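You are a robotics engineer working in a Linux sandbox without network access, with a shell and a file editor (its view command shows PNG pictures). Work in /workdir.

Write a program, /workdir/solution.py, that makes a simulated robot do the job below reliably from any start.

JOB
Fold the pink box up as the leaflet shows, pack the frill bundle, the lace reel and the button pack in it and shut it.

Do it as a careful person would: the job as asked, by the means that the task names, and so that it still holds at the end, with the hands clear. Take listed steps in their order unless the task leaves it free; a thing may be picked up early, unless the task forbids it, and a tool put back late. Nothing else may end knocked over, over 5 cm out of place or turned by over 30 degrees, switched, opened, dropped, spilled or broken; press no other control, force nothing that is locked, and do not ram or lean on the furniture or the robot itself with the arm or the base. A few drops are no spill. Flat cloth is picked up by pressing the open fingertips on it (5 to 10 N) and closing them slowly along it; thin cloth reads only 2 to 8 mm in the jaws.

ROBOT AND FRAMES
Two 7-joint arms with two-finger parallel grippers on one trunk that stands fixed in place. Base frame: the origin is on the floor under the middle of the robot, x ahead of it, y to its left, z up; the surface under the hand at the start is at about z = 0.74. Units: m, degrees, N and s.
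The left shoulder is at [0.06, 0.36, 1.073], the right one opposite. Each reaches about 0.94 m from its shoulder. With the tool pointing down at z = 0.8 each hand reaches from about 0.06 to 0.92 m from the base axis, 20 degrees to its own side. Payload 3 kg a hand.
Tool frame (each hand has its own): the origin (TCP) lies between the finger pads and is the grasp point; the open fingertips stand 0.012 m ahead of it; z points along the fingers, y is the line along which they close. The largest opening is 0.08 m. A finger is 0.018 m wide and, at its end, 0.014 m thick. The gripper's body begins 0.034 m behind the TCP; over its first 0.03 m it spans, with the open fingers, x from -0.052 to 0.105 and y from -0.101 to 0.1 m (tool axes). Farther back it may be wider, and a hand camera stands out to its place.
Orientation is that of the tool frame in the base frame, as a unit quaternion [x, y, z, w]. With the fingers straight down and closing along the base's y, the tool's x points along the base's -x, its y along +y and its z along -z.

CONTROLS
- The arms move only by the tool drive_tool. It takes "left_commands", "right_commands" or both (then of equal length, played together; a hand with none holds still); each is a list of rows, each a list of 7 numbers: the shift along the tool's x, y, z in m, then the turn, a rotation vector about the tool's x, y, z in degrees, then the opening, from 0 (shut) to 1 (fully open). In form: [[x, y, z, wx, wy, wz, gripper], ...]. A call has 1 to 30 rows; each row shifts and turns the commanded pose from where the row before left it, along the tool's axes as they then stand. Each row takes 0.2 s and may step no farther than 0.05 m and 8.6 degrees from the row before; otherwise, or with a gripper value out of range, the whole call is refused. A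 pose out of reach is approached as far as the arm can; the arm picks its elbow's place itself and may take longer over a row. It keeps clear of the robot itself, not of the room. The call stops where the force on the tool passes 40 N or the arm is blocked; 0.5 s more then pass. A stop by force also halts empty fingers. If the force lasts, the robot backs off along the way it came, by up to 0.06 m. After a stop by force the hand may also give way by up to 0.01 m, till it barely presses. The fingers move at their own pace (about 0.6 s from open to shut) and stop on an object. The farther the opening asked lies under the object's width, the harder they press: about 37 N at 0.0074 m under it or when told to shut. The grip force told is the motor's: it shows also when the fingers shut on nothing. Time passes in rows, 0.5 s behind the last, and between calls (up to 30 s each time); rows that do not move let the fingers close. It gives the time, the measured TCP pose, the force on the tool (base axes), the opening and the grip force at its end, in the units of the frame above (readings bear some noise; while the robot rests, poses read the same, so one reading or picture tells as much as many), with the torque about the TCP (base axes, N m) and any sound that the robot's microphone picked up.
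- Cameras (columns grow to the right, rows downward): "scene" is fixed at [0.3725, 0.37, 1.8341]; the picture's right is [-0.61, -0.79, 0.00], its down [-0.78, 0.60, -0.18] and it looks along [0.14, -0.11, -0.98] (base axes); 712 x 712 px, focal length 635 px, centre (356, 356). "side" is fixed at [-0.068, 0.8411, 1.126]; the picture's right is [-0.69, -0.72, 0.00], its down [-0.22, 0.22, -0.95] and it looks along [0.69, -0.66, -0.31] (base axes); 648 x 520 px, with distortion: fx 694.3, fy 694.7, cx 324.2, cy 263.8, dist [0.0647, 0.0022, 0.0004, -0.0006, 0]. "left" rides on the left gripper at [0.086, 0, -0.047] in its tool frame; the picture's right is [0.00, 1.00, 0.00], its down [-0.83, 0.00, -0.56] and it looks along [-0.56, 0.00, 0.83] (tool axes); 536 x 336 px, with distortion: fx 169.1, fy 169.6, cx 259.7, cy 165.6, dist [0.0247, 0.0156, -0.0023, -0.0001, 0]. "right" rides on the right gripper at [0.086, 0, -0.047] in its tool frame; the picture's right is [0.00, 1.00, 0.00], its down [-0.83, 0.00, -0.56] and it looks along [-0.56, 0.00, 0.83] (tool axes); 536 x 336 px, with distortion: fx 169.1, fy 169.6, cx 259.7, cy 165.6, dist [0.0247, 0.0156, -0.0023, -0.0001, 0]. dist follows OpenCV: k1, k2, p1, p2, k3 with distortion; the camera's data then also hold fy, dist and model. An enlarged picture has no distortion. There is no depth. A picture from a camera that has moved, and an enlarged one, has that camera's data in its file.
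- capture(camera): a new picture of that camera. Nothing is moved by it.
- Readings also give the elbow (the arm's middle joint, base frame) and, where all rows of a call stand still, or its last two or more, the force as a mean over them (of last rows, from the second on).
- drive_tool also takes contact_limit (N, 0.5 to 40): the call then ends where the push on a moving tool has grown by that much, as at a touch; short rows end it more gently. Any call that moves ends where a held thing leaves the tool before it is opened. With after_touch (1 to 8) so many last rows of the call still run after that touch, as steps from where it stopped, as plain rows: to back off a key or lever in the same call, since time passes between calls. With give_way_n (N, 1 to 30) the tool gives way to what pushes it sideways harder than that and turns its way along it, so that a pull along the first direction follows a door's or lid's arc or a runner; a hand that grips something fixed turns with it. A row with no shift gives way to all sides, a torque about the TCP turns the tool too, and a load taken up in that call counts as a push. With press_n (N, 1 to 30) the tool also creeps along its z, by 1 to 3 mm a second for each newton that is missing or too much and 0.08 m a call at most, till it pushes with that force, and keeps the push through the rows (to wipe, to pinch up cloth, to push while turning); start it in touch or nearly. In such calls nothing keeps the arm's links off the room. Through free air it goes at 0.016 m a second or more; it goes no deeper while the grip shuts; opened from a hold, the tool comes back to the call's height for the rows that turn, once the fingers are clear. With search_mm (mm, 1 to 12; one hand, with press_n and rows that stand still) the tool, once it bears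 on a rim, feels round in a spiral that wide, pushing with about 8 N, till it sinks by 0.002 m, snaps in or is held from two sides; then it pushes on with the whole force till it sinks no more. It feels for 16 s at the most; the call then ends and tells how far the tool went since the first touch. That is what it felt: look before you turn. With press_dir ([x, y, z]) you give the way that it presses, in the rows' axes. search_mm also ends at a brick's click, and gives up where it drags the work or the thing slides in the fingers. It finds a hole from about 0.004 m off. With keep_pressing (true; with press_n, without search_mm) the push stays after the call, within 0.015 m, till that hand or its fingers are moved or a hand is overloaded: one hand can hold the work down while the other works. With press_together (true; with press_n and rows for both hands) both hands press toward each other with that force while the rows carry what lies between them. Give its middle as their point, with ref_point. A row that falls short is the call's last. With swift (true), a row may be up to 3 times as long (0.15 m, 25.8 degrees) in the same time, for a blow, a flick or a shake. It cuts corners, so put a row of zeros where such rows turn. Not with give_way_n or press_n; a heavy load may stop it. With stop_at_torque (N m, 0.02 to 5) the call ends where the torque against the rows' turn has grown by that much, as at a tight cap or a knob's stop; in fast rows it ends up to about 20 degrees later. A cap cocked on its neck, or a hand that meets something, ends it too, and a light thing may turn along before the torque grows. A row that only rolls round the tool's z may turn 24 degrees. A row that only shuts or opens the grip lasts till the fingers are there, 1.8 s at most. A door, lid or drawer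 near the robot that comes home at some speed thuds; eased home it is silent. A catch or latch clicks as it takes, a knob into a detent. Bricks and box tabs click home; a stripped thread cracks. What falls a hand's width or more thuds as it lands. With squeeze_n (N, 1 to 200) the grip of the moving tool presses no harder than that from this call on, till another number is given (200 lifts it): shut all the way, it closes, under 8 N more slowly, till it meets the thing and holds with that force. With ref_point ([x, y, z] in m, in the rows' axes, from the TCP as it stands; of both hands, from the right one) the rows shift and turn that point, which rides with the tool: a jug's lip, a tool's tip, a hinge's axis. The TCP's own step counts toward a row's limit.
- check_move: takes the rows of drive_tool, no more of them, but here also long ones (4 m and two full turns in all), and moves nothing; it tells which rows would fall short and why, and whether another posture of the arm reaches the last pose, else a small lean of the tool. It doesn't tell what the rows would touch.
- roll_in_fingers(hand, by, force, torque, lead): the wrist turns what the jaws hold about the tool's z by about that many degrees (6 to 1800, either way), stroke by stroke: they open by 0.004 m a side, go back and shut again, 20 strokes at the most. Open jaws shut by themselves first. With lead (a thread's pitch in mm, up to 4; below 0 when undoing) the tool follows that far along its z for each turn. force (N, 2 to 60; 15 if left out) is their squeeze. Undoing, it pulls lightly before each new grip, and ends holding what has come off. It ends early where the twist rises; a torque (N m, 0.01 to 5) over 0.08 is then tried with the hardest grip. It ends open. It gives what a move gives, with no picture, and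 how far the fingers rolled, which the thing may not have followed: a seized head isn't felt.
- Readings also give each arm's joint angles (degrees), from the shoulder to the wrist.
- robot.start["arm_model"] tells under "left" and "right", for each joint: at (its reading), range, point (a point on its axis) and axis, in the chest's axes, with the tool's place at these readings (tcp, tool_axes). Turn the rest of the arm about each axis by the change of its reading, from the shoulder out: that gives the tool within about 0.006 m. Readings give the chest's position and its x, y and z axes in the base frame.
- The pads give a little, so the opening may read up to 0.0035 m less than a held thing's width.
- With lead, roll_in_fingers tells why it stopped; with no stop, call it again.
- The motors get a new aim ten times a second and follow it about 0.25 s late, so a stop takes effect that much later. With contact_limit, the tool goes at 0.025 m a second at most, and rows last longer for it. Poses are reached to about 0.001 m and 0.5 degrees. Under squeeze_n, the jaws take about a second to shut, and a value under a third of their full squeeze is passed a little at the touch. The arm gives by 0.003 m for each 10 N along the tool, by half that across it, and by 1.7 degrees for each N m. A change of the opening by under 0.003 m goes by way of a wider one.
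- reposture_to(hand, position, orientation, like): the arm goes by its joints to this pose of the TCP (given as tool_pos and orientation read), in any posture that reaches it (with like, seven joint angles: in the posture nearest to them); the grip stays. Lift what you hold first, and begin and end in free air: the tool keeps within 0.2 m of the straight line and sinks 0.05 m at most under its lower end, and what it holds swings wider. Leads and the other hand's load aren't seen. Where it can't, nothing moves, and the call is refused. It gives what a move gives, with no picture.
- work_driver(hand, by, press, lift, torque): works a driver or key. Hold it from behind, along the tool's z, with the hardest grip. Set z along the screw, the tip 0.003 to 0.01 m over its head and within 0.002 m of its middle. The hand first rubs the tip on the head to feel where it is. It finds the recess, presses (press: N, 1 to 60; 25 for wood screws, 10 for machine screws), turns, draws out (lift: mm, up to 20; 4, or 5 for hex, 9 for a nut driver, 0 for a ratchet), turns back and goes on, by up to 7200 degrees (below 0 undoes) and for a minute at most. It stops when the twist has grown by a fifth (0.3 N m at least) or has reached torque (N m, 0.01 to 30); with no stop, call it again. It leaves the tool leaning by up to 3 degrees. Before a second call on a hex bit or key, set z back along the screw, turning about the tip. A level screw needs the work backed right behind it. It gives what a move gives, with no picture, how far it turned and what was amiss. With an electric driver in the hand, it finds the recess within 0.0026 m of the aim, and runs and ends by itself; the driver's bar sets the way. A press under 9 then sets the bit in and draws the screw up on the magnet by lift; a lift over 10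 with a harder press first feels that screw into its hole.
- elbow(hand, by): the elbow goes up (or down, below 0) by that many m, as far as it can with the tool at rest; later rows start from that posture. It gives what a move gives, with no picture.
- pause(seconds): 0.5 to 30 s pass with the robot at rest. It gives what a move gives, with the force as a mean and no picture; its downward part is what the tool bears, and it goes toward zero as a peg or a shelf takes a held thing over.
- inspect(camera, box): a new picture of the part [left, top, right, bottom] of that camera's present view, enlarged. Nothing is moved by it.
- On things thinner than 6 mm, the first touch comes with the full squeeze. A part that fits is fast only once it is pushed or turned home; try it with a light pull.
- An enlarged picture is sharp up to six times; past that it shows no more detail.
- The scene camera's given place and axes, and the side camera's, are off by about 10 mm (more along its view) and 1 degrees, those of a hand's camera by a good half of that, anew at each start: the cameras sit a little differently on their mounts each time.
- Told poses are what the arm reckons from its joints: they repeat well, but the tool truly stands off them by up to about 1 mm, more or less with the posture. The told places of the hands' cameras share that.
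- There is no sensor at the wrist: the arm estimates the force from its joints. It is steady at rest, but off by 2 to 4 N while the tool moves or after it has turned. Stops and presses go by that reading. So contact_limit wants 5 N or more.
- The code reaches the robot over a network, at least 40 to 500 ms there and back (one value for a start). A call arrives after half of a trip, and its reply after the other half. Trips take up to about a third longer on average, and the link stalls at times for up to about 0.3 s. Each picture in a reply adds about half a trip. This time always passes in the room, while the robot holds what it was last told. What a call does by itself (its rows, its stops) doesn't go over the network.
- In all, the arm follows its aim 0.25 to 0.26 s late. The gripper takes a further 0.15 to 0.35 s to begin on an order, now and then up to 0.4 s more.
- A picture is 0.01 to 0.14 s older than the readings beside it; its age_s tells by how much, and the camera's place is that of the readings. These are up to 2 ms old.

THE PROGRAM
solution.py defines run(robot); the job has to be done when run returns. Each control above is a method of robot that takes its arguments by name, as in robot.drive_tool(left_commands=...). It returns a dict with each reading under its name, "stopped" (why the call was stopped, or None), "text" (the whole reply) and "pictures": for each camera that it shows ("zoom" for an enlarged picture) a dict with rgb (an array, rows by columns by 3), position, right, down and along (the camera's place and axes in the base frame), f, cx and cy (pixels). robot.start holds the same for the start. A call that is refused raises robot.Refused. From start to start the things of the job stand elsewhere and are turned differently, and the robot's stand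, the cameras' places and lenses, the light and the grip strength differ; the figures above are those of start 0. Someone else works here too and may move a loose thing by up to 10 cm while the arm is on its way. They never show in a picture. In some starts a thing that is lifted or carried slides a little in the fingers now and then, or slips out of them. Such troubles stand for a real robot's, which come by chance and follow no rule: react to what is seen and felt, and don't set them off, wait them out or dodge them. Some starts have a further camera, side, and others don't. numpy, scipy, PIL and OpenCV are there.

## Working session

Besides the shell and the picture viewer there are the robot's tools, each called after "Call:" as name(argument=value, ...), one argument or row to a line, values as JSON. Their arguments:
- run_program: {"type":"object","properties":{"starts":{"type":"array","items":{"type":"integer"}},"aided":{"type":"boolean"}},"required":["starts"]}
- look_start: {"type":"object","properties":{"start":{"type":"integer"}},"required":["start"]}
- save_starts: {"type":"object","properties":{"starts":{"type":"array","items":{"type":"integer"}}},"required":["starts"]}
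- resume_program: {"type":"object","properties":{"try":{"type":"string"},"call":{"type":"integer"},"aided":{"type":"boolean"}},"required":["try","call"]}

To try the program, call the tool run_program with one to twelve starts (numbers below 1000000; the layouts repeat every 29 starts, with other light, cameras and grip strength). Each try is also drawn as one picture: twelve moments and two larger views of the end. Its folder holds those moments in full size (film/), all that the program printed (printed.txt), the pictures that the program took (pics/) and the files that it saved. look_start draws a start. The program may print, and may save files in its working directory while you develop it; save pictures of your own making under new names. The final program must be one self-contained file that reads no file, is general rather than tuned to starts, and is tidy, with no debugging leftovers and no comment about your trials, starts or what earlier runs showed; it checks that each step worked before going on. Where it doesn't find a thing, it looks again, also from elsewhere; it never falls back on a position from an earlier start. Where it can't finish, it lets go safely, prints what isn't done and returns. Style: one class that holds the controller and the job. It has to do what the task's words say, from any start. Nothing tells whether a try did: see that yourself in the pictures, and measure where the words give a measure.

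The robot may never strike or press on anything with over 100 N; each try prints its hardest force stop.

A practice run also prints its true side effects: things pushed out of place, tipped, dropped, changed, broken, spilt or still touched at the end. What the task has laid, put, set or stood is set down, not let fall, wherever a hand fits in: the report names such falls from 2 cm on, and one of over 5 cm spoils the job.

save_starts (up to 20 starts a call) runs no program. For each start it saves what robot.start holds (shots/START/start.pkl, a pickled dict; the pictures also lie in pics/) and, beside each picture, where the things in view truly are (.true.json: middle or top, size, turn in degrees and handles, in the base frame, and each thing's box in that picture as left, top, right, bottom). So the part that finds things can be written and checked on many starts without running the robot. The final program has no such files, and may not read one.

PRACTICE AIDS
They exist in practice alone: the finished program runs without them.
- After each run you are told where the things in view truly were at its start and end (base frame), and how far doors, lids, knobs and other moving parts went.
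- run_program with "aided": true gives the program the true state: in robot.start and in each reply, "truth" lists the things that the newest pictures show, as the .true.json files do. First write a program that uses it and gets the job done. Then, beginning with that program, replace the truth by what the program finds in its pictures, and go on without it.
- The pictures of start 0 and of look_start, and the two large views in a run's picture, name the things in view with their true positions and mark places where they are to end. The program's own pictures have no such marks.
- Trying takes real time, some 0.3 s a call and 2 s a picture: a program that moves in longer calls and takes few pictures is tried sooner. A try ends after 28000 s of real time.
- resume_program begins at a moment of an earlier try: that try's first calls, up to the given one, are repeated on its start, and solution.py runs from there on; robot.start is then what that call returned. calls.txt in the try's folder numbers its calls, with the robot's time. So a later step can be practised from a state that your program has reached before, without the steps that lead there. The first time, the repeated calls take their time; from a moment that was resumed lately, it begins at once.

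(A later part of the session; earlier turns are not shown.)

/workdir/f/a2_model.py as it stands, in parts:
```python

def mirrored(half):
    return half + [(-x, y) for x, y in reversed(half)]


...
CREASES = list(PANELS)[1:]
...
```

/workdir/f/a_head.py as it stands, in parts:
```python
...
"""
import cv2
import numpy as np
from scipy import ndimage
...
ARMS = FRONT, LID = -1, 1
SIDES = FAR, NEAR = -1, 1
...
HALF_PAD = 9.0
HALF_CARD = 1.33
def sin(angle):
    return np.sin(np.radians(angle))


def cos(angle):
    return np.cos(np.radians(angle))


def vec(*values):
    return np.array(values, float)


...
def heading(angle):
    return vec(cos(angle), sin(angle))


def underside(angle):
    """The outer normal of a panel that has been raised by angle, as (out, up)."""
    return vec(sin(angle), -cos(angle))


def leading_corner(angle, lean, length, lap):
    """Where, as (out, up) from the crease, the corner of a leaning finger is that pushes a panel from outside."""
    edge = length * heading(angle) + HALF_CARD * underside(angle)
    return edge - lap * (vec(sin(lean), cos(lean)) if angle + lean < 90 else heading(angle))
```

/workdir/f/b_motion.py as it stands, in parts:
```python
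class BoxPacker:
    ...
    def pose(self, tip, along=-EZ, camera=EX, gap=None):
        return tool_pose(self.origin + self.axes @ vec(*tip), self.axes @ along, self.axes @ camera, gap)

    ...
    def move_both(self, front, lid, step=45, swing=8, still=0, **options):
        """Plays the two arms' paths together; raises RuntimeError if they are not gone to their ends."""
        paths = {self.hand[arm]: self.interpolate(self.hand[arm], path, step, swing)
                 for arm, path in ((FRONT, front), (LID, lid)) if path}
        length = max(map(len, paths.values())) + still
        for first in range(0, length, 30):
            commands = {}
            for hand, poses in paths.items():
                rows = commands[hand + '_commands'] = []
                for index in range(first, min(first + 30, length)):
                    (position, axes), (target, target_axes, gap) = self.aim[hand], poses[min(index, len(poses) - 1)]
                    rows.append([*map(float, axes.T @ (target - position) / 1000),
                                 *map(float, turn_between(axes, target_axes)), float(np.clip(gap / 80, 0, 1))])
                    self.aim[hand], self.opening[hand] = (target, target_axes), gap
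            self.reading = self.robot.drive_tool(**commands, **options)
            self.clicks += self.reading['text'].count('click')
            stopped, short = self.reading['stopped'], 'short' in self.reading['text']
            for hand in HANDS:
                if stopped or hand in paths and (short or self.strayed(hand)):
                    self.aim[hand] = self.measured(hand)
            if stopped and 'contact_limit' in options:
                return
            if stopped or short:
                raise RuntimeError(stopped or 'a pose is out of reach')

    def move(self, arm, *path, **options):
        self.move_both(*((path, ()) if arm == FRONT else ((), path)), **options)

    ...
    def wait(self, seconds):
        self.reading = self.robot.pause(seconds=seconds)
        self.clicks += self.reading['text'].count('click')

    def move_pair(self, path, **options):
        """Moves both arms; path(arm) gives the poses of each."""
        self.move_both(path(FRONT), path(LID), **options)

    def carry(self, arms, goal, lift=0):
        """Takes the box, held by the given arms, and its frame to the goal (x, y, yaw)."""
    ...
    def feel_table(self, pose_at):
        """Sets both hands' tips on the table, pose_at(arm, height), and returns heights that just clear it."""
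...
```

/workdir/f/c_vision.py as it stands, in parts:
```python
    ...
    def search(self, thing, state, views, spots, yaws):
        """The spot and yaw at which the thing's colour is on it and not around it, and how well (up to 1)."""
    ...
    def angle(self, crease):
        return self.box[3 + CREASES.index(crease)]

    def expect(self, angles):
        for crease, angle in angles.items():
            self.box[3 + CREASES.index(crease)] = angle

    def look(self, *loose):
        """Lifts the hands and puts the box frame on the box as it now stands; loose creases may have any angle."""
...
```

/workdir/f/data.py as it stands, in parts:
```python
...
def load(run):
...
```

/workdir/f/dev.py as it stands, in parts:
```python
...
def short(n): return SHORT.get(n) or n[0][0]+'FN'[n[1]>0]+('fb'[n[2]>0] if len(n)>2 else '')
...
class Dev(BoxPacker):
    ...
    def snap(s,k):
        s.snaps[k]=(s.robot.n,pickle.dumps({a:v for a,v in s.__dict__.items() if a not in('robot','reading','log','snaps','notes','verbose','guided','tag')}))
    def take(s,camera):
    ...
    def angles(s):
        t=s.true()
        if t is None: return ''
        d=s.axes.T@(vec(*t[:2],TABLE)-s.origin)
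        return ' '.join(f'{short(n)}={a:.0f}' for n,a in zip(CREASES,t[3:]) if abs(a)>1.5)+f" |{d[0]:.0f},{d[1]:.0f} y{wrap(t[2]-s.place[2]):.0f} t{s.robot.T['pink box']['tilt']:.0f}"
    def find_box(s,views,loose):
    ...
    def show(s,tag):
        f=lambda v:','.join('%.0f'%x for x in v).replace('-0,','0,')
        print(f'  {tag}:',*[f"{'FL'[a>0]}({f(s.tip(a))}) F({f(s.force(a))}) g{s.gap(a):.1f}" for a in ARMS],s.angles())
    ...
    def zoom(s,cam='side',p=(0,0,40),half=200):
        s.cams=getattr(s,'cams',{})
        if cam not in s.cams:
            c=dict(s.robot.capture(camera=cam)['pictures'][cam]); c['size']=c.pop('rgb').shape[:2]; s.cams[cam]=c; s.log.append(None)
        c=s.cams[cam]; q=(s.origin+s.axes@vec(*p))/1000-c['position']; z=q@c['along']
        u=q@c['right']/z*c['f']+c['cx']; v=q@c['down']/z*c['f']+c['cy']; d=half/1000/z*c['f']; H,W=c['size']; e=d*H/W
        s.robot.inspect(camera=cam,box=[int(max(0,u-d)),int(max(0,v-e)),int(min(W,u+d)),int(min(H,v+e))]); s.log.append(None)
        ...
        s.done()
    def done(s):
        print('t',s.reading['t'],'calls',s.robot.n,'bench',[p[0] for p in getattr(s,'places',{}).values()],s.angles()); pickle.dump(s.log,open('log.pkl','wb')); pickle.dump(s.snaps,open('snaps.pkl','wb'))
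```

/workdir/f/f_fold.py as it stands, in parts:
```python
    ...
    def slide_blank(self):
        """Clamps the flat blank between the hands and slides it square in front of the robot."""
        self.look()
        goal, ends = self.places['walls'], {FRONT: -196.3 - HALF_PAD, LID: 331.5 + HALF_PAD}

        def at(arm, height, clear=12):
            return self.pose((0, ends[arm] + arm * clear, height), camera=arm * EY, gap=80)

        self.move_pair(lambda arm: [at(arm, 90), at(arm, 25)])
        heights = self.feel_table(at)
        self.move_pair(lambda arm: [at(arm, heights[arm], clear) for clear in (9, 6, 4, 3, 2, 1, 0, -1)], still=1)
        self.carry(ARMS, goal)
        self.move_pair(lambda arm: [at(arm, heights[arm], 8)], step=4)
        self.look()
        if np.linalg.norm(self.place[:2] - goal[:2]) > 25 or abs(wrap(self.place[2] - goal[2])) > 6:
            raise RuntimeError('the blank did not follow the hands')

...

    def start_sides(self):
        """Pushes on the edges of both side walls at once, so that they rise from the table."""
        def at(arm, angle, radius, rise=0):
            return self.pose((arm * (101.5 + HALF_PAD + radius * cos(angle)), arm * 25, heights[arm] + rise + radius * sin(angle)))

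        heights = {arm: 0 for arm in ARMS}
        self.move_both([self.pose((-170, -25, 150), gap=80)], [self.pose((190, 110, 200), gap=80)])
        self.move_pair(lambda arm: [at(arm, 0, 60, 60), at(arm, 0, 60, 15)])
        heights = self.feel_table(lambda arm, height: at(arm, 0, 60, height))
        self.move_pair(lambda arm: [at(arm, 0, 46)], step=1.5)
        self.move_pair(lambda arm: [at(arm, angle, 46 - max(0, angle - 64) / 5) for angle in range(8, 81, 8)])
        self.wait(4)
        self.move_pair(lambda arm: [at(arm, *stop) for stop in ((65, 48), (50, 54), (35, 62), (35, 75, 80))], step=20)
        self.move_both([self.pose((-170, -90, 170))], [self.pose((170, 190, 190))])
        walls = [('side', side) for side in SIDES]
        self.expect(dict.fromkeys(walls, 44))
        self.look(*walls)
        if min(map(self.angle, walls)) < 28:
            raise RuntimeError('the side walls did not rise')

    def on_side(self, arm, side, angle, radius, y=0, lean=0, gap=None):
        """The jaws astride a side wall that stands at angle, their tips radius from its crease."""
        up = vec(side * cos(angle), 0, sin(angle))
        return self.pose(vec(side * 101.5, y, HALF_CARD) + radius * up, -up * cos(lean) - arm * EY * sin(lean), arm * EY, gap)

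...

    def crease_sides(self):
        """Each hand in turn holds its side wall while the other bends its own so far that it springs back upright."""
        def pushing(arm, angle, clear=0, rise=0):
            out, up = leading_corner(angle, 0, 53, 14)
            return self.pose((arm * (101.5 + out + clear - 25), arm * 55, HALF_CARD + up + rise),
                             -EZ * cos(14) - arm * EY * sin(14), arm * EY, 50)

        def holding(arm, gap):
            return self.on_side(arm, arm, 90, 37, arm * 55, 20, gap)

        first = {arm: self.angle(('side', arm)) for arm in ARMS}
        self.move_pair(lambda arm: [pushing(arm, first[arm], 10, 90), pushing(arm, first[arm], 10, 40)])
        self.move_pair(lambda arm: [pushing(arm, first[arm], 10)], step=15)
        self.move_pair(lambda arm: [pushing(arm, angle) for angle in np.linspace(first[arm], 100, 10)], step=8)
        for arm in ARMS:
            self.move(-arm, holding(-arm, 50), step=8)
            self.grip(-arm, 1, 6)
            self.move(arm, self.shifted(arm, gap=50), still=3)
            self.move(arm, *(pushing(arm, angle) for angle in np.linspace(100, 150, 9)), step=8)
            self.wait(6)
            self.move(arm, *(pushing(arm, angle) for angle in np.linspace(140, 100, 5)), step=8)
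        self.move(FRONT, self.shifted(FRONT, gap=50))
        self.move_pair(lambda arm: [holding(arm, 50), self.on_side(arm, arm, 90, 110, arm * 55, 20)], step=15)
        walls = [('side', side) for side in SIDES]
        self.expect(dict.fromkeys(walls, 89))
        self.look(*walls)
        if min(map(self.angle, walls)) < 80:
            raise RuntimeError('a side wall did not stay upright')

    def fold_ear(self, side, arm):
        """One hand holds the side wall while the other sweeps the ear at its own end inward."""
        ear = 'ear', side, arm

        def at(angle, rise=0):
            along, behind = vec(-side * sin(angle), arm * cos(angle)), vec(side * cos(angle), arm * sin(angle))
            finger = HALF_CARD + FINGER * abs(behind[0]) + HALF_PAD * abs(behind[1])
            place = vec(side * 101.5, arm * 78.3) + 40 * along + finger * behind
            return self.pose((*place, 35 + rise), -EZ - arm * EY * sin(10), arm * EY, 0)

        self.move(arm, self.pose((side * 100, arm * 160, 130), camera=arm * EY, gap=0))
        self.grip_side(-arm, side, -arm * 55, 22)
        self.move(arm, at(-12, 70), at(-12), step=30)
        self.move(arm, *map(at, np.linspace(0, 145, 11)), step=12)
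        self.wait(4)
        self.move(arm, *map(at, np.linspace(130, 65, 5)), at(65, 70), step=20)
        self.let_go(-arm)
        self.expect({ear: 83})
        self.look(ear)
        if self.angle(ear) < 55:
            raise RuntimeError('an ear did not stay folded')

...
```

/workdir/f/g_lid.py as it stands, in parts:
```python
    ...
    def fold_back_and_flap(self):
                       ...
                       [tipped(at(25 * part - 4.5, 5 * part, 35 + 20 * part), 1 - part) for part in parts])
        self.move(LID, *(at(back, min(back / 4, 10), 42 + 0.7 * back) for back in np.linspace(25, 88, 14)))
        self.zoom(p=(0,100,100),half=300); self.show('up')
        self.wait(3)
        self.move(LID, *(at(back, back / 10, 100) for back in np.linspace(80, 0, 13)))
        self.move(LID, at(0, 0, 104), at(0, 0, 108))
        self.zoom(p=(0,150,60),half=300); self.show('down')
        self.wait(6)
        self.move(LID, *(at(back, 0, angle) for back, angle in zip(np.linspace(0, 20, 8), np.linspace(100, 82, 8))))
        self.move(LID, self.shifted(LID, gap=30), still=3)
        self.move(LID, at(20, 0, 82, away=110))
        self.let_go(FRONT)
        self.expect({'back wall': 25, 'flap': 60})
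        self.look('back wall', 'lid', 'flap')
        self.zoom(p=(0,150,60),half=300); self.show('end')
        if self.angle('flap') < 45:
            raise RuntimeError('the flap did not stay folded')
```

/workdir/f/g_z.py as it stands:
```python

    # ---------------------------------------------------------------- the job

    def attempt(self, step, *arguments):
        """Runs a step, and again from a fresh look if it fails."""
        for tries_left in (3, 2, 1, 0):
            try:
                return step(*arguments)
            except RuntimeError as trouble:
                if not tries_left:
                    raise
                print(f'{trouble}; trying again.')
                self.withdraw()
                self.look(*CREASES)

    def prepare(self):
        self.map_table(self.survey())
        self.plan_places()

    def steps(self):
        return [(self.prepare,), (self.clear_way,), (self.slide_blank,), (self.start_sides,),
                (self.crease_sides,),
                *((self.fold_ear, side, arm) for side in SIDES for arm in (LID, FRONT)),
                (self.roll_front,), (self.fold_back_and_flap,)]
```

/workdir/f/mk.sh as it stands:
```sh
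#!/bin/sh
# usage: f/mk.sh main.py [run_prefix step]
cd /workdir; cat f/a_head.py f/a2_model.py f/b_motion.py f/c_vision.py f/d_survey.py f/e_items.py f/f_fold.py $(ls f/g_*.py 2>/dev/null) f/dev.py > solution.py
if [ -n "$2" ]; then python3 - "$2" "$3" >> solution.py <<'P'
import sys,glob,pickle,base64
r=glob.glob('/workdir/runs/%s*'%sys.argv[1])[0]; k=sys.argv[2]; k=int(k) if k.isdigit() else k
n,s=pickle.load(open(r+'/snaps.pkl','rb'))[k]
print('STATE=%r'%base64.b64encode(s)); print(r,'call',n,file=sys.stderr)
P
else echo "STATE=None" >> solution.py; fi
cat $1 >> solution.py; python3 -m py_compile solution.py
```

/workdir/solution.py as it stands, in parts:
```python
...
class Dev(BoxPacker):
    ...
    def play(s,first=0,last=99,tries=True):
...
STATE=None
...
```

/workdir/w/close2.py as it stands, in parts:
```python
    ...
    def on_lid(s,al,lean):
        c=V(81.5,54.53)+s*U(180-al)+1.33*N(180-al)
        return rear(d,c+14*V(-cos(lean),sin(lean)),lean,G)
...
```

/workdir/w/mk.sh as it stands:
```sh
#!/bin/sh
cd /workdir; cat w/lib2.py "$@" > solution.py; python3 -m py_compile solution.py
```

```bash
cd /workdir; cat > f/ang.py <<'E'
import sys,glob,pickle,numpy as np
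r=glob.glob('/workdir/runs/%s*'%sys.argv[1])[0]; L=pickle.load(open(r+'/log.pkl','rb')); T={}
for e in L:
    if not e: continue
    t=e['truth']
    for x in ((t['things'] if isinstance(t,dict) else t) or []): T[x['name']]=x
    if 'loose' in e:
        R=e['reading']
        print(e['tag'][:10],' '.join('%s=%.0f'%(''.join(w[0] for w in k.split()[2:]),x['now']) for k,x in T.items() if abs(x.get('now',0))>2),'|',np.round(R['left_joint angles'][:3]),np.round(R['right_joint angles'][:3]))
E
python3 f/ang.py 041_start20; grep -c elbow runs/041_start20/calls.txt; python3 - <<'E'
p='/workdir/f/b_motion.py'; s=open(p).read()
s=s.replace("""            if stopped and 'contact_limit' in options:
                return
""","""            if stopped and 'left the tool' in stopped and self.opening[re.search(r'(\\w+) hand', stopped)[1]] > 0:
                row = first + int(re.search(r'row (\\d+)', stopped)[1])
                rest = [paths.get(self.hand[arm], []) for arm in ARMS]
                return self.move_both(*(poses[min(row, len(poses) - 1):] for poses in rest), step, swing, still, **options)
            if stopped and 'contact_limit' in options:
                return
""")
s=s.replace('''"""Plays the two arms' paths together; raises RuntimeError if they are not gone to their ends."""''','''"""Plays the two arms' paths together; raises RuntimeError if they are not gone to their ends.

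        Card that slides out from between open fingers is no reason to stop.
        """''')
open(p,'w').write(s)
p='/workdir/f/a_head.py'; s=open(p).read()
s=s.replace("import cv2\n","import re\n\nimport cv2\n"); open(p,'w').write(s)
p='/workdir/f/f_fold.py'; s=open(p).read()
s=s.replace("self.carry(ARMS, goal)","self.carry(ARMS, goal, 2)"); open(p,'w').write(s)
E
```

```text
slide_blan  | [  6. -34.   5.] [ 82.   8. -54.]
slide_blan  | [-14. -16.  34.] [ 64. -17. -45.]
start_side  | [-13. -16.  33.] [ 45. -13. -26.]
crease_sid rfe=-5 rbe=-6 | [-21. -17.  42.] [ 28. -12.  -8.]
fold_ear rfe=-5 rbe=-6 | [ -6. -14.  26.] [ 24. -11.  -4.]
fold_ear lfe=82 rfe=-5 rbe=-6 | [-13. -15.  33.] [ 24. -12.  -4.]
fold_ear lfe=82 rfe=-5 rbe=-6 lbe=83 | [-16. -16.  37.] [ 23. -12.  -4.]
fold_ear lfe=82 rfe=83 rbe=82 lbe=83 | [-22. -18.  42.] [ 21. -12.  -2.]
10
```

```bash
cd /workdir; sed -i 's/at(-12, 70), at(-12)/at(-18, 70), at(-18)/' f/f_fold.py; python3 - <<'E'
import pickle,numpy as np
np.set_printoptions(precision=0,suppress=True,linewidth=200)
S=pickle.load(open('runs/041_start20/snaps.pkl','rb'))
for k,(n,s) in S.items(): print(k,n,pickle.loads(s)['box'])
E
cat > f/m1.py <<'E'
def run(robot):
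    d=Dev(robot,STATE); d.guided=True; d.play(FIRST,tries=False)
E
sed -i 's#^cat $1 >> solution.py#echo "FIRST=${3:-0}" >> solution.py; cat $1 >> solution.py#' f/mk.sh; f/mk.sh f/m1.py 041_start20 9
```

```text
0 0 [0. 0. 0. 0. 0. 0. 0. 0. 0. 0. 0. 0. 0. 0. 0. 0. 0.]
1 16 [425. 130. 200.   0.   0.   0.  -0.  -0.  -0.   0.  -0.   0.  -0.  -0.  -0.   0.  -0.]
2 67 [425. 130. 200.   0.   0.   0.  -0.  -0.  -0.   0.  -0.   0.  -0.  -0.  -0.   0.  -0.]
3 83 [445.  41. 180.   1.  -1.  -1.   0.  -1.   0.   0.  -0.  -1.  -1.   1.   0.  -1.  -1.]
4 98 [447.  40. 180.   1.  -1.  -1.   1.  -1.   1.  45.  -0.  -1.  -2.  45.   1.  -2.  -1.]
5 119 [451.  38. 181.   1.  -2.  -1.   1.  -1.   0.  83.  -1.  -2.  -1.  86.   0.  -5.  -6.]
6 133 [448.  38. 181.   1.  -2.  -1.   1.  -2.   0.  84.  -1.  -2.  83.  86.   0.  -5.  -6.]
7 147 [447.  38. 181.   2.  -2.  -2.   1.  -1.   1.  84.  -1.  83.  83.  86.   0.  -5.  -5.]
8 161 [445.  38. 181.   1.  -2.  -1.   1.  -2.   1.  84.  -0.  83.  83.  86.  -0.  -5.  83.]
9 175 [444.  39. 181.   2.  -2.  -2.   2.  -2.   1.  84.  -1.  82.  83.  87.  -0.  87.  83.]/workdir/runs/041_start20 call 175
```

```bash
cd /workdir; sed -i 's/np.linspace(100, 150, 9)/np.linspace(100, 158, 10)/; s/np.linspace(140, 100, 5)/np.linspace(146, 100, 5)/' f/f_fold.py; f/mk.sh f/m1.py 041_start20 9
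```

```text
/workdir/runs/041_start20 call 175
```

Call:
resume_program(
  try="041_start20",
  call=175,
  aided=true,
)

```text
start 20: the program ran to its end; ended at 367 s after 30 calls; force stops 0; side effects: box left side is still touched; picture: runs/042_start20/film.png
truly, at the start (base frame, m): pink box middle [0.426, 0.13, 0.741], turned -160.0 degrees; frill bundle middle [0.494, 0.364, 0.75], turned 103.0 degrees; pink box inside top [0.427, 0.129, 0.743], turned -160.0 degrees; lace reel middle [0.596, -0.277, 0.75], turned -36.0 degrees; button pack middle [0.466, -0.29, 0.75], turned 88.0 degrees; pink box lid flap middle [0.533, -0.16, 0.741], turned to 0.0 degrees (shut 90.0, open 0.0); pink box lid middle [0.499, -0.068, 0.741], turned to 0.0 degrees (shut 90.0, open 0.0); box leaflet middle [0.744, 0.097, 0.873], turned -86.0 degrees; pink box left front ear middle [0.509, 0.276, 0.741], turned to -0.0 degrees (shut 90.0, open 0.0); pink box left side middle [0.546, 0.175, 0.741], turned to 0.0 degrees (shut 90.0, open 0.0); pink box right lid wing middle [0.39, -0.112, 0.741], turned to 0.0 degrees (shut 90.0, open 0.0); pink box left lid wing middle [0.61, -0.03, 0.741], turned to 0.0 degrees (shut 90.0, open 0.0); pink box back wall middle [0.463, 0.029, 0.741], turned to -0.0 degrees (shut 90.0, open 0.0); pink box left back ear middle [0.583, 0.074, 0.741], turned to 0.0 degrees (shut 90.0, open 0.0); pink box right back ear middle [0.343, -0.015, 0.741], turned to 0.0 degrees (shut 90.0, open 0.0); pink scarf middle [0.695, 0.508, 0.758], its own corners [[0.734, 0.483, 0.741], [0.795, 0.59, 0.741], [0.6, 0.601, 0.741], [0.566, 0.441, 0.741]], 37% lying open
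truly, at the end (base frame, m): pink box middle [0.444, 0.182, 0.755], turned 180.0 degrees; frill bundle middle [0.439, 0.462, 0.75], turned 89.0 degrees; pink box inside top [0.444, 0.181, 0.757], turned 180.0 degrees; lace reel middle [0.47, -0.401, 0.75], turned -156.0 degrees; button pack middle [0.449, -0.49, 0.75], turned 0.0 degrees; pink box left front ear middle [0.517, 0.263, 0.769], turned to 89.6 degrees (shut 90.0, open 0.0); pink box left side middle [0.546, 0.186, 0.782], turned to 89.5 degrees (shut 90.0, open 0.0); pink box wall top middle [0.445, 0.269, 0.795], turned to 80.4 degrees (shut 90.0, open 0.0); pink box inner wall middle [0.445, 0.26, 0.77], turned to 98.7 degrees (shut 90.0, open 0.0); pink box front wall middle [0.445, 0.267, 0.768], turned to 89.5 degrees (shut 90.0, open 0.0); pink box left back ear middle [0.516, 0.105, 0.796], turned to 82.3 degrees (shut 90.0, open 0.0); pink box lid flap middle [0.442, -0.125, 0.798], turned to 0.0 degrees (shut 90.0, open 0.0); pink box lid middle [0.443, -0.027, 0.786], turned to -0.7 degrees (shut 90.0, open 0.0); pink box right front ear middle [0.373, 0.264, 0.768], turned to 89.6 degrees (shut 90.0, open 0.0); pink box back wall middle [0.443, 0.075, 0.773], turned to -1.9 degrees (shut 90.0, open 0.0); pink box left lid wing middle [0.56, -0.031, 0.787], turned to 0.3 degrees (shut 90.0, open 0.0)
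truly, parts that move: pink box lid flap turns from 90 (shut) to 0 (open) degrees: 0 at the start, 0 to 0 on the way, 0 at the end; pink box lid turns from 90 (shut) to 0 (open) degrees: 0 at the start, -0.7 to 1.4 on the way, -0.7 at the end; pink box left front ear turns from 90 (shut) to 0 (open) degrees: -0 at the start, -8.4 to 142.4 on the way, 89.6 at the end; pink box left side turns from 90 (shut) to 0 (open) degrees: 0 at the start, 0 to 140.2 on the way, 89.5 at the end; pink box right lid wing turns from 90 (shut) to 0 (open) degrees: 0 at the start, 0 to 0.4 on the way, 0.4 at the end; pink box left lid wing turns from 90 (shut) to 0 (open) degrees: 0 at the start, 0 to 0.3 on the way, 0.3 at the end; pink box back wall turns from 90 (shut) to 0 (open) degrees: -0 at the start, -1.9 to 12.1 on the way, -1.9 at the end; pink box left back ear turns from 90 (shut) to 0 (open) degrees: 0 at the start, -8.6 to 143.8 on the way, 82.3 at the end
9 roll_f; 10 fold_b; Traceback (most recent call last):
  File "solution.py", line 1109, in play
    s.attempt(f,*a) if tries and k>1 else f(*a)
                                          ~^^^^
  File "solution.py", line 979, in fold_back_and_flap
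    self.move(LID, tipped(at(18, 0, 45, 72, 90)), tipped(at(-4.5, 0, 35, 72, 60)))
                          ~~^^^^^^^^^^^^^^^^^^^
  File "solution.py", line 970, in at
    y, z = on_lid(back, lid, 153) + away * heading(angle)
           ^^^^^^
NameError: name 'on_lid' is not defined
t 367.1 calls 30 bench [np.float64(445.0), np.float64(445.0)] fw=90 wt=80 iw=99 bw=-2 sF=90 eFf=90 eFb=82 sN=90 eNf=90 eNb=82 |0,-3 y-0 t10
```

```bash
cd /workdir; grep -ln "def mirrored" f/*.py; python3 - <<'E'
p='f/a2_model.py'; s=open(p).read()
s=s.replace('''def mirrored(half):''','''def on_lid(back, lid, along, out=0):
    """Y and Z of the place along the lid from its crease and out from its middle plane, at these creases' angles."""
    return vec(81.5, HALF_CARD) + 53.2 * heading(back) + along * heading(back + lid) + out * underside(back + lid)


def mirrored(half):''')
open(p,'w').write(s)
E
grep -c on_lid f/a2_model.py; python3 -c "import pyflakes" ; f/mk.sh f/m1.py 042_start20 10; head -3 runs/042_start20/calls.txt; tail -2 runs/042_start20/calls.txt
```

```text
f/a2_model.py
1
1 2.8 s drive_tool
2 2.9 s capture
3 3.1 s capture
204 365.7 s drive_tool
205 367.1 s drive_toolTraceback (most recent call last):
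  File "<string>", line 1, in <module>
    import pyflakes
ModuleNotFoundError: No module named 'pyflakes'
/workdir/runs/042_start20 call 26
```

```bash
cd /workdir; python3 - <<'E'
p='f/dev.py'; s=open(p).read()
s=s.replace("    def done(s):\n","    def done(s):\n        s.snaps['end']=s.robot.n\n"); open(p,'w').write(s)
p='f/mk.sh'; s=open(p).read()
s=s.replace("n,s=pickle.load(open(r+'/snaps.pkl','rb'))[k]","S=pickle.load(open(r+'/snaps.pkl','rb')); n,s=S[k]; n+=len(open(r+'/calls.txt').read().strip().split('\\n'))-S['end'] if 'end' in S else 0")
open(p,'w').write(s)
E
cat > f/names.py <<'E'
# crude check for undefined names and attributes
import ast,builtins,sys
src=open('/workdir/solution.py').read(); t=ast.parse(src)
defs=set(dir(builtins)); attrs=set()
for n in ast.walk(t):
    if isinstance(n,(ast.FunctionDef,ast.ClassDef)): defs.add(n.name); attrs.add(n.name)
    elif isinstance(n,ast.Name) and isinstance(n.ctx,ast.Store): defs.add(n.id)
    elif isinstance(n,ast.arg): defs.add(n.arg)
    elif isinstance(n,ast.alias): defs.add((n.asname or n.name).split('.')[0])
    elif isinstance(n,ast.ExceptHandler) and n.name: defs.add(n.name)
    elif isinstance(n,ast.Attribute) and isinstance(n.ctx,ast.Store): attrs.add(n.attr)
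for n in ast.walk(t):
    if isinstance(n,ast.Name) and n.id not in defs: print('undefined',n.id,n.lineno)
    if isinstance(n,ast.Attribute) and isinstance(n.value,ast.Name) and n.value.id=='self' and n.attr not in attrs: print('no attr',n.attr,n.lineno)
E
echo "python3 f/names.py" >> f/mk.sh; f/mk.sh f/m1.py 042_start20 10
```

```text
/workdir/runs/042_start20 call 26
```

Call:
resume_program(
  try="042_start20",
  call=201,
  aided=true,
)

```text
start 20: the program ran to its end; ended at 407 s after 26 calls; force stops 0; side effects: none; picture: runs/043_start20/film.png
truly, at the start (base frame, m): pink box middle [0.426, 0.13, 0.741], turned -160.0 degrees; frill bundle middle [0.494, 0.364, 0.75], turned 103.0 degrees; pink box inside top [0.427, 0.129, 0.743], turned -160.0 degrees; lace reel middle [0.596, -0.277, 0.75], turned -36.0 degrees; button pack middle [0.466, -0.29, 0.75], turned 88.0 degrees; pink box lid flap middle [0.533, -0.16, 0.741], turned to 0.0 degrees (shut 90.0, open 0.0); pink box lid middle [0.499, -0.068, 0.741], turned to 0.0 degrees (shut 90.0, open 0.0); box leaflet middle [0.744, 0.097, 0.873], turned -86.0 degrees; pink box left front ear middle [0.509, 0.276, 0.741], turned to -0.0 degrees (shut 90.0, open 0.0); pink box left side middle [0.546, 0.175, 0.741], turned to 0.0 degrees (shut 90.0, open 0.0); pink box right lid wing middle [0.39, -0.112, 0.741], turned to 0.0 degrees (shut 90.0, open 0.0); pink box left lid wing middle [0.61, -0.03, 0.741], turned to 0.0 degrees (shut 90.0, open 0.0); pink box back wall middle [0.463, 0.029, 0.741], turned to -0.0 degrees (shut 90.0, open 0.0); pink box left back ear middle [0.583, 0.074, 0.741], turned to 0.0 degrees (shut 90.0, open 0.0); pink box right back ear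 middle [0.343, -0.015, 0.741], turned to 0.0 degrees (shut 90.0, open 0.0); pink scarf middle [0.695, 0.508, 0.758], its own corners [[0.734, 0.483, 0.741], [0.795, 0.59, 0.741], [0.6, 0.601, 0.741], [0.566, 0.441, 0.741]], 37% lying open
truly, at the end (base frame, m): pink box middle [0.444, 0.179, 0.741], turned -180.0 degrees; frill bundle middle [0.439, 0.462, 0.75], turned 89.0 degrees; pink box inside top [0.444, 0.177, 0.743], turned -180.0 degrees; lace reel middle [0.47, -0.401, 0.75], turned -156.0 degrees; button pack middle [0.449, -0.49, 0.75], turned 0.0 degrees; pink box lid flap middle [0.445, -0.109, 0.811], turned to 60.5 degrees (shut 90.0, open 0.0); pink box wall top middle [0.444, 0.258, 0.795], turned to 80.4 degrees (shut 90.0, open 0.0); pink box front wall middle [0.444, 0.261, 0.768], turned to 89.5 degrees (shut 90.0, open 0.0); pink box inner wall middle [0.444, 0.254, 0.77], turned to 98.7 degrees (shut 90.0, open 0.0); pink box left front ear middle [0.517, 0.258, 0.768], turned to 89.6 degrees (shut 90.0, open 0.0); pink box lid middle [0.445, -0.029, 0.77], turned to 3.9 degrees (shut 90.0, open 0.0); pink box right lid wing middle [0.327, -0.032, 0.771], turned to 0.4 degrees (shut 90.0, open 0.0); pink box left lid wing middle [0.562, -0.032, 0.771], turned to 0.3 degrees (shut 90.0, open 0.0); pink box left side middle [0.546, 0.179, 0.768], turned to 89.7 degrees (shut 90.0, open 0.0); pink box right side middle [0.342, 0.179, 0.768], turned to 88.7 degrees (shut 90.0, open 0.0); pink box back wall middle [0.445, 0.071, 0.746], turned to 10.5 degrees (shut 90.0, open 0.0)
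truly, parts that move: pink box lid flap turns from 90 (shut) to 0 (open) degrees: 0 at the start, 0 to 106.5 on the way, 60.5 at the end; pink box lid turns from 90 (shut) to 0 (open) degrees: 0 at the start, -0.7 to 13.6 on the way, 3.9 at the end; pink box left front ear turns from 90 (shut) to 0 (open) degrees: -0 at the start, -0 to 92.7 on the way, 89.6 at the end; pink box left side turns from 90 (shut) to 0 (open) degrees: 0 at the start, 0 to 90.1 on the way, 89.7 at the end; pink box right lid wing turns from 90 (shut) to 0 (open) degrees: 0 at the start, 0 to 0.4 on the way, 0.4 at the end; pink box left lid wing turns from 90 (shut) to 0 (open) degrees: 0 at the start, 0 to 0.3 on the way, 0.3 at the end; pink box back wall turns from 90 (shut) to 0 (open) degrees: -0 at the start, -1.8 to 84.2 on the way, 10.5 at the end; pink box left back ear turns from 90 (shut) to 0 (open) degrees: 0 at the start, 0 to 89.2 on the way, 82.8 at the end
10 fold_b;   in: F(-102,-51,43) F(-1,-1,1) g2.8 L(30,295,60) F(-1,1,-1) g71.4 fw=90 wt=80 iw=99 bw=-2 sF=90 eFf=90 eFb=82 sN=90 eNf=90 eNb=82 |0,-2 y0 t10
  up: F(-102,-45,37) F(0,0,2) g2.8 L(30,60,221) F(0,2,2) g2.4 fw=90 wt=80 iw=99 bw=84 lid=14 fl=5 sF=89 eFf=90 eFb=89 sN=90 eNf=90 eNb=82 |0,0 y0 t1
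  down: F(-102,-45,37) F(-1,-1,-1) g2.8 L(30,284,15) F(-1,0,2) g2.8 fw=90 wt=80 iw=99 fl=106 sF=90 eFf=90 eFb=83 sN=90 eNf=90 eNb=82 |0,-1 y0 t0
  look 0.99 e[-0.7  0.6  0.2] wt=90/80 iw=90/99 bw=12/10 lid=2/4 fl=48/60 
  end: F(-1,-190,200) F(1,-2,0) g80.1 L(0,331,230) F(0,-2,2) g80.1 fw=90 wt=80 iw=99 bw=10 lid=4 fl=60 sF=90 eFf=90 eFb=83 sN=89 eNf=90 eNb=82 |0,0 y0 t0
t 404.9 calls 26 bench [np.float64(445.0), np.float64(445.0)] fw=90 wt=80 iw=99 bw=10 lid=4 fl=60 sF=90 eFf=90 eFb=83 sN=89 eNf=90 eNb=82 |0,0 y0 t0
```

```bash
cd /workdir; cp f/f_fold.py f/old_fold.txt; python3 - <<'E'
p='f/f_fold.py'; s=open(p).read()
a=s.index("    def start_sides"); b=s.index("    def on_side")
s=s[:a]+'''    def bend_pair(self, kind, crease, width, ys, height=None):
        """Squeezes two opposite panels by their edges till they rise, and bends them so far that they spring back upright.

        Their creases lie at X = -crease and crease; the hands work at ys; height is that of edges off the table.
        """
        def at(arm, corner, lean=0):
            out, up = corner + HALF_PAD * heading(-lean)
            return self.pose((arm * (crease + out), ys[arm], up), vec(-arm * sin(lean), 0, -cos(lean)), gap=36)

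        def squeezing(arm, angle):
            return at(arm, (width - 7) * heading(angle) + (0, lowest[arm] * (1 - angle / 48)))

        def pushing(arm, angle, rise=0):
            lean = np.interp(angle, (60, 135), (0, 25))
            return at(arm, leading_corner(angle, lean, width, 14) + (0, HALF_CARD + rise), lean)

        self.move_both([self.pose((-170, ys[FRONT] - 60, 170))], [self.pose((190, ys[LID] + 80, 200))])
        self.move_pair(lambda arm: [at(arm, (width + 7, up + (height or 0))) for up in (80, 15)])
        if height is None:
            lowest = self.feel_table(lambda arm, up: at(arm, (width + 7, up)))
        else:
            lowest = dict.fromkeys(ARMS, max(height - 13, 2))
            self.move_pair(lambda arm: [at(arm, (width + 7, lowest[arm]))], step=10)
        self.show('at')
        self.move_pair(lambda arm: [squeezing(arm, 0)], step=1.5)
        self.show('sq')
        self.move_pair(lambda arm: [squeezing(arm, angle) for angle in range(8, 49, 8)])
        self.zoom(p=(0,ys[1],40),half=250); self.show('48')
        self.move_pair(lambda arm: [pushing(arm, angle) for angle in np.linspace(62, 156, 17)])
        self.zoom(p=(0,ys[1],40),half=250); self.show('156')
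        self.wait(6)
        self.move_pair(lambda arm: [pushing(arm, angle) for angle in np.linspace(146, 70, 9)] + [pushing(arm, 70, 90)], step=20)
        self.move_both([self.pose((-170, ys[FRONT] - 70, 170))], [self.pose((170, ys[LID] + 130, 190))])
        panels = [(kind, side) for side in SIDES]
        self.expect(dict.fromkeys(panels, 88))
        self.look(*panels)
        self.zoom(p=(0,ys[1],40),half=250); self.show('end')
        if min(map(self.angle, panels)) < 76:
            raise RuntimeError(f'a {kind} did not stay upright')

    def fold_sides(self):
        self.bend_pair('side', 101.5, 53, {FRONT: -20, LID: 20})

'''+s[b:]
a=s.index("    def crease_sides"); b=s.index("    def fold_ear")
s=s[:a]+s[b:]
open(p,'w').write(s)
p='f/g_lid.py'; s=open(p).read()
import re
s=re.sub(r"        self.zoom.*\n","",s)
s=s.replace("self.expect({'back wall': 25, 'flap': 60})","self.expect({'back wall': 11, 'lid': 3, 'flap': 60})").replace("self.angle('flap') < 45","self.angle('flap') < 35")
s=s.replace("""        self.move(LID, *(at(back, 0, angle) for back, angle in zip(np.linspace(0, 20, 8), np.linspace(100, 82, 8))))""","""        self.move(LID, *(at(back, 0, angle) for back, angle in zip(np.linspace(0, 12, 6), np.linspace(100, 76, 6))))""").replace("at(20, 0, 82, away=110)","at(12, 0, 76, away=110)")
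s+='''
    def fold_wings(self):
        height = on_lid(self.angle('back wall'), self.angle('lid'), 75)[1]
        self.bend_pair('wing', 97.2, 45.3, {FRONT: 220, LID: 226}, height)
'''
open(p,'w').write(s)
p='f/g_z.py'; s=open(p).read()
s=s.replace("(self.start_sides,),\n                (self.crease_sides,),","(self.fold_sides,), (self.look,),").replace("(self.fold_back_and_flap,)]","(self.fold_back_and_flap,), (self.fold_wings,)]")
open(p,'w').write(s)
E
f/mk.sh f/m1.py 043_start20 11
```

```text
/workdir/runs/043_start20 call 227
```

Call:
resume_program(
  try="043_start20",
  call=227,
  aided=true,
)

```text
start 20: the program ran to its end; ended at 439 s after 15 calls; force stops 0; side effects: none; picture: runs/044_start20/film.png
truly, at the start (base frame, m): pink box middle [0.426, 0.13, 0.741], turned -160.0 degrees; frill bundle middle [0.494, 0.364, 0.75], turned 103.0 degrees; pink box inside top [0.427, 0.129, 0.743], turned -160.0 degrees; lace reel middle [0.596, -0.277, 0.75], turned -36.0 degrees; button pack middle [0.466, -0.29, 0.75], turned 88.0 degrees; pink box lid flap middle [0.533, -0.16, 0.741], turned to 0.0 degrees (shut 90.0, open 0.0); pink box lid middle [0.499, -0.068, 0.741], turned to 0.0 degrees (shut 90.0, open 0.0); box leaflet middle [0.744, 0.097, 0.873], turned -86.0 degrees; pink box left front ear middle [0.509, 0.276, 0.741], turned to -0.0 degrees (shut 90.0, open 0.0); pink box left side middle [0.546, 0.175, 0.741], turned to 0.0 degrees (shut 90.0, open 0.0); pink box right lid wing middle [0.39, -0.112, 0.741], turned to 0.0 degrees (shut 90.0, open 0.0); pink box left lid wing middle [0.61, -0.03, 0.741], turned to 0.0 degrees (shut 90.0, open 0.0); pink box back wall middle [0.463, 0.029, 0.741],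 turned to -0.0 degrees (shut 90.0, open 0.0); pink box left back ear middle [0.583, 0.074, 0.741], turned to 0.0 degrees (shut 90.0, open 0.0); pink box right back ear middle [0.343, -0.015, 0.741], turned to 0.0 degrees (shut 90.0, open 0.0); pink scarf middle [0.695, 0.508, 0.758], its own corners [[0.734, 0.483, 0.741], [0.795, 0.59, 0.741], [0.6, 0.601, 0.741], [0.566, 0.441, 0.741]], 37% lying open
truly, at the end (base frame, m): pink box middle [0.409, 0.177, 0.741], turned 175.0 degrees; frill bundle middle [0.439, 0.462, 0.75], turned 89.0 degrees; pink box inside top [0.409, 0.175, 0.743], turned 175.0 degrees; lace reel middle [0.47, -0.401, 0.75], turned -156.0 degrees; button pack middle [0.449, -0.49, 0.75], turned 0.0 degrees; pink box lid flap middle [0.383, -0.118, 0.78], turned to 60.5 degrees (shut 90.0, open 0.0); pink box wall top middle [0.415, 0.255, 0.795], turned to 80.4 degrees (shut 90.0, open 0.0); pink box left lid wing middle [0.502, -0.045, 0.767], turned to 41.5 degrees (shut 90.0, open 0.0); pink box lid middle [0.391, -0.033, 0.753], turned to 1.5 degrees (shut 90.0, open 0.0); pink box front wall middle [0.416, 0.258, 0.768], turned to 89.5 degrees (shut 90.0, open 0.0); pink box inner wall middle [0.415, 0.251, 0.77], turned to 98.7 degrees (shut 90.0, open 0.0); pink box left front ear middle [0.488, 0.249, 0.768], turned to 89.6 degrees (shut 90.0, open 0.0); pink box right front ear middle [0.343, 0.261, 0.769], turned to 89.6 degrees (shut 90.0, open 0.0); pink box right lid wing middle [0.298, -0.026, 0.773], turned to 102.2 degrees (shut 90.0, open 0.0); pink box left back ear middle [0.474, 0.089, 0.768], turned to 82.3 degrees (shut 90.0, open 0.0); pink box back wall middle [0.399, 0.069, 0.743], turned to 4.1 degrees (shut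 90.0, open 0.0)
truly, parts that move: pink box lid flap turns from 90 (shut) to 0 (open) degrees: 0 at the start, 0 to 106.5 on the way, 60.5 at the end; pink box lid turns from 90 (shut) to 0 (open) degrees: 0 at the start, -0.7 to 13.6 on the way, 1.5 at the end; pink box left front ear turns from 90 (shut) to 0 (open) degrees: -0 at the start, -0 to 89.6 on the way, 89.6 at the end; pink box left side turns from 90 (shut) to 0 (open) degrees: 0 at the start, 0 to 89.7 on the way, 89.6 at the end; pink box right lid wing turns from 90 (shut) to 0 (open) degrees: 0 at the start, -0.3 to 172 on the way, 102.2 at the end; pink box left lid wing turns from 90 (shut) to 0 (open) degrees: 0 at the start, 0 to 64 on the way, 41.5 at the end; pink box back wall turns from 90 (shut) to 0 (open) degrees: -0 at the start, -4 to 84.2 on the way, 4.1 at the end; pink box left back ear turns from 90 (shut) to 0 (open) degrees: 0 at the start, 0 to 89.2 on the way, 82.3 at the end
11 fold_w;   at: F(-158,220,16) F(0,1,0) g36.0 L(158,227,18) F(2,1,2) g36.4 fw=90 wt=80 iw=99 bw=10 lid=4 fl=60 sF=90 eFf=90 eFb=83 sN=89 eNb=82 |0,0 y0 t0
  sq: F(-152,219,19) F(-16,1,0) g36.0 L(151,227,16) F(16,2,0) g36.7 fw=90 wt=80 iw=99 bw=10 lid=4 fl=60 sF=90 wF=2 eFf=90 eFb=83 sN=89 eNb=82 |-1,-1 y0 t0
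  48: F(-134,220,29) F(-5,1,0) g36.0 L(134,226,28) F(6,1,2) g36.7 fw=90 wt=80 iw=99 bw=7 lid=4 fl=60 sF=90 wF=54 eFf=90 eFb=83 sN=89 wN=53 eNb=82 |-1,-0 y-0 t7
  156: F(-79,220,11) F(-6,0,-2) g36.0 L(80,226,14) F(8,-1,10) g36.4 fw=90 wt=80 iw=99 bw=4 fl=60 sF=90 wF=64 eFf=90 eFb=82 sN=89 wN=172 eNb=82 |28,-6 y0 t6
  end: F(-22,-194,199) F(0,0,-1) g80.1 L(-57,256,200) F(0,-1,1) g79.8 fw=90 wt=80 iw=99 bw=4 fl=60 sF=90 wF=42 eFf=90 eFb=82 sN=89 wN=102 eNf=90 eNb=82 |-1,0 y-0 t0
FAILED a wing did not stay upright
t 436.9 calls 15 bench [np.float64(445.0), np.float64(445.0)] fw=90 wt=80 iw=99 bw=4 fl=60 sF=90 wF=42 eFf=90 eFb=82 sN=89 wN=102 eNf=90 eNb=82 |-1,0 y-0 t0
```

```bash
cd /workdir; python3 - <<'E'
p='f/f_fold.py'; s=open(p).read()
a=s.index("        self.show('at')"); b=s.index("        self.move_both([self.pose((-170, ys[FRONT] - 70")
s=s[:a]+'''        self.move_pair(lambda arm: [squeezing(arm, 0)], step=1.5)
        self.move_pair(lambda arm: [squeezing(arm, angle) for angle in range(8, 49, 8)]
                       + [pushing(arm, angle) for angle in (62, 68, 74, 80)])
        self.show('80')
        for arm in ARMS:
            self.move(-arm, at(-arm, (3, 3.5), 10), step=8)
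            self.show('stop')
            self.move(arm, *(pushing(arm, angle) for angle in np.linspace(80, 154, 14)), step=8)
            self.zoom(p=(0,ys[1],40),half=250); self.show('156')
            self.wait(6)
            self.move(arm, *(pushing(arm, angle) for angle in np.linspace(144, 80, 8)), step=12)
        self.move_pair(lambda arm: [pushing(arm, 75), pushing(arm, 70, 90)], step=20)
'''+s[b:]
s=s.replace("vec(-arm * sin(lean), 0, -cos(lean)), gap=36)","vec(-arm * sin(lean), 0, -cos(lean)), gap=44)")
open(p,'w').write(s)
E
f/mk.sh f/m1.py 043_start20 11
```

```text
/workdir/runs/043_start20 call 227
```

Call:
resume_program(
  try="043_start20",
  call=227,
  aided=true,
)

```text
start 20: the program ran to its end; ended at 456 s after 21 calls; force stops 0; side effects: none; picture: runs/045_start20/film.png
truly, at the start (base frame, m): pink box middle [0.426, 0.13, 0.741], turned -160.0 degrees; frill bundle middle [0.494, 0.364, 0.75], turned 103.0 degrees; pink box inside top [0.427, 0.129, 0.743], turned -160.0 degrees; lace reel middle [0.596, -0.277, 0.75], turned -36.0 degrees; button pack middle [0.466, -0.29, 0.75], turned 88.0 degrees; pink box lid flap middle [0.533, -0.16, 0.741], turned to 0.0 degrees (shut 90.0, open 0.0); pink box lid middle [0.499, -0.068, 0.741], turned to 0.0 degrees (shut 90.0, open 0.0); box leaflet middle [0.744, 0.097, 0.873], turned -86.0 degrees; pink box left front ear middle [0.509, 0.276, 0.741], turned to -0.0 degrees (shut 90.0, open 0.0); pink box left side middle [0.546, 0.175, 0.741], turned to 0.0 degrees (shut 90.0, open 0.0); pink box right lid wing middle [0.39, -0.112, 0.741], turned to 0.0 degrees (shut 90.0, open 0.0); pink box left lid wing middle [0.61, -0.03, 0.741], turned to 0.0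 degrees (shut 90.0, open 0.0); pink box back wall middle [0.463, 0.029, 0.741], turned to -0.0 degrees (shut 90.0, open 0.0); pink box left back ear middle [0.583, 0.074, 0.741], turned to 0.0 degrees (shut 90.0, open 0.0); pink box right back ear middle [0.343, -0.015, 0.741], turned to 0.0 degrees (shut 90.0, open 0.0); pink scarf middle [0.695, 0.508, 0.758], its own corners [[0.734, 0.483, 0.741], [0.795, 0.59, 0.741], [0.6, 0.601, 0.741], [0.566, 0.441, 0.741]], 37% lying open
truly, at the end (base frame, m): pink box middle [0.446, 0.184, 0.741], turned 180.0 degrees; frill bundle middle [0.439, 0.462, 0.75], turned 89.0 degrees; pink box inside top [0.446, 0.182, 0.743], turned 180.0 degrees; lace reel middle [0.47, -0.401, 0.75], turned -156.0 degrees; button pack middle [0.449, -0.49, 0.75], turned 0.0 degrees; pink box lid flap middle [0.445, -0.111, 0.783], turned to 60.5 degrees (shut 90.0, open 0.0); pink box wall top middle [0.446, 0.263, 0.795], turned to 80.4 degrees (shut 90.0, open 0.0); pink box lid middle [0.445, -0.026, 0.754], turned to 1.6 degrees (shut 90.0, open 0.0); pink box right lid wing middle [0.345, -0.027, 0.775], turned to 81.5 degrees (shut 90.0, open 0.0); pink box left lid wing middle [0.543, -0.028, 0.775], turned to 88.5 degrees (shut 90.0, open 0.0); pink box front wall middle [0.446, 0.266, 0.768], turned to 89.5 degrees (shut 90.0, open 0.0); pink box inner wall middle [0.446, 0.259, 0.77], turned to 98.7 degrees (shut 90.0, open 0.0); pink box left front ear middle [0.518, 0.262, 0.768], turned to 89.6 degrees (shut 90.0, open 0.0); pink box back wall middle [0.445, 0.076, 0.744], turned to 4.8 degrees (shut 90.0, open 0.0); pink box right back ear middle [0.372, 0.102, 0.769], turned to 81.6 degrees (shut 90.0, open 0.0); pink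 box left back ear middle [0.518, 0.102, 0.768], turned to 82.4 degrees (shut 90.0, open 0.0)
truly, parts that move: pink box lid flap turns from 90 (shut) to 0 (open) degrees: 0 at the start, 0 to 60.5 on the way, 60.5 at the end; pink box lid turns from 90 (shut) to 0 (open) degrees: 0 at the start, 0 to 3.9 on the way, 1.6 at the end; pink box left front ear turns from 90 (shut) to 0 (open) degrees: -0 at the start, -0 to 89.6 on the way, 89.6 at the end; pink box left side turns from 90 (shut) to 0 (open) degrees: 0 at the start, 0 to 89.7 on the way, 89.6 at the end; pink box right lid wing turns from 90 (shut) to 0 (open) degrees: 0 at the start, -0.7 to 139.2 on the way, 81.5 at the end; pink box left lid wing turns from 90 (shut) to 0 (open) degrees: 0 at the start, 0 to 150.3 on the way, 88.5 at the end; pink box back wall turns from 90 (shut) to 0 (open) degrees: -0 at the start, -0 to 10.5 on the way, 4.8 at the end; pink box left back ear turns from 90 (shut) to 0 (open) degrees: 0 at the start, 0 to 82.8 on the way, 82.4 at the end
11 fold_w;   80: F(-115,219,32) F(-3,0,1) g44.1 L(116,228,31) F(6,1,-0) g44.1 fw=90 wt=80 iw=99 bw=6 fl=60 sF=90 wF=70 eFf=90 eFb=83 sN=89 wN=87 eNb=82 |4,-4 y-1 t6
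  stop: F(-114,220,32) F(-3,0,2) g44.1 L(110,227,3) F(4,2,2) g44.1 fw=90 wt=80 iw=99 bw=6 fl=60 sF=90 wF=77 eFf=90 eFb=82 sN=89 wN=82 eNb=82 |1,-4 y-1 t5
  156: F(-79,220,14) F(-2,-1,2) g43.7 L(110,228,2) F(4,1,1) g44.1 fw=90 wt=80 iw=99 bw=5 fl=60 sF=90 wF=150 eFf=90 eFb=82 sN=89 wN=82 eNb=82 |1,-4 y-1 t5
  stop: F(-112,220,8) F(-3,0,11) g44.1 L(109,227,2) F(0,-2,-1) g44.1 fw=90 wt=80 iw=99 bw=5 fl=60 sF=90 wF=128 eFf=90 eFb=82 sN=89 wN=65 eNb=82 |-13,-3 y-1 t5
  156: F(-112,220,6) F(-4,1,8) g44.1 L(78,226,15) F(3,1,5) g44.4 fw=90 wt=80 iw=99 bw=5 fl=60 sF=90 wF=129 eFf=90 eFb=82 sN=89 wN=138 eNb=82 |-11,-4 y-1 t5
  end: F(-1,-184,200) F(0,0,1) g80.1 L(2,268,200) F(1,0,1) g80.1 fw=90 wt=80 iw=99 bw=5 lid=2 fl=60 sF=90 wF=88 eFf=90 eFb=82 sN=89 wN=82 eNb=82 |-1,1 y-0 t0
t 455.3 calls 21 bench [np.float64(445.0), np.float64(445.0)] fw=90 wt=80 iw=99 bw=5 lid=2 fl=60 sF=90 wF=88 eFf=90 eFb=82 sN=89 wN=82 eNb=82 |-1,1 y-0 t0
```

```bash
cd /workdir; python3 - <<'E'
p='f/f_fold.py'; s=open(p).read()
s=s.replace("""        self.show('80')
""","").replace("""            self.move(-arm, at(-arm, (3, 3.5), 10), step=8)
            self.show('stop')
""","""            self.move(-arm, *(at(-arm, corner, 10) for corner in ((32, 25), (32, width - 41), (3, width - 41))), step=8)
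""").replace("np.linspace(144, 80, 8)), step=12)","np.linspace(144, 80, 8)), step=12)").replace("self.zoom(p=(0,ys[1],40),half=250); self.show('156')","self.show('156')").replace("        self.zoom(p=(0,ys[1],40),half=250); self.show('end')\n","        self.show('end')\n")
open(p,'w').write(s)
p='f/g_z.py'; s=open(p).read()
s=s.replace(" (self.look,),","")
open(p,'w').write(s)
p='f/dev.py'; s=open(p).read()
s=s.replace("""        return ' '.join(f'{short(n)}={a:.0f}' for n,a in zip(CREASES,t[3:]) if abs(a)>1.5)+""","""        old=getattr(s,'shown',np.zeros(len(CREASES))); new=np.where(np.abs(t[3:]-old)>2,t[3:],old); s.shown=new
        return ' '.join(f'{short(n)}={a:.0f}' for n,a,b in zip(CREASES,new,old) if a!=b)+""")
s=s.replace("'verbose','guided','tag')","'verbose','guided','tag','shown','cams')")
open(p,'w').write(s)
E
f/mk.sh f/m1.py
```

```text
(no output)
```

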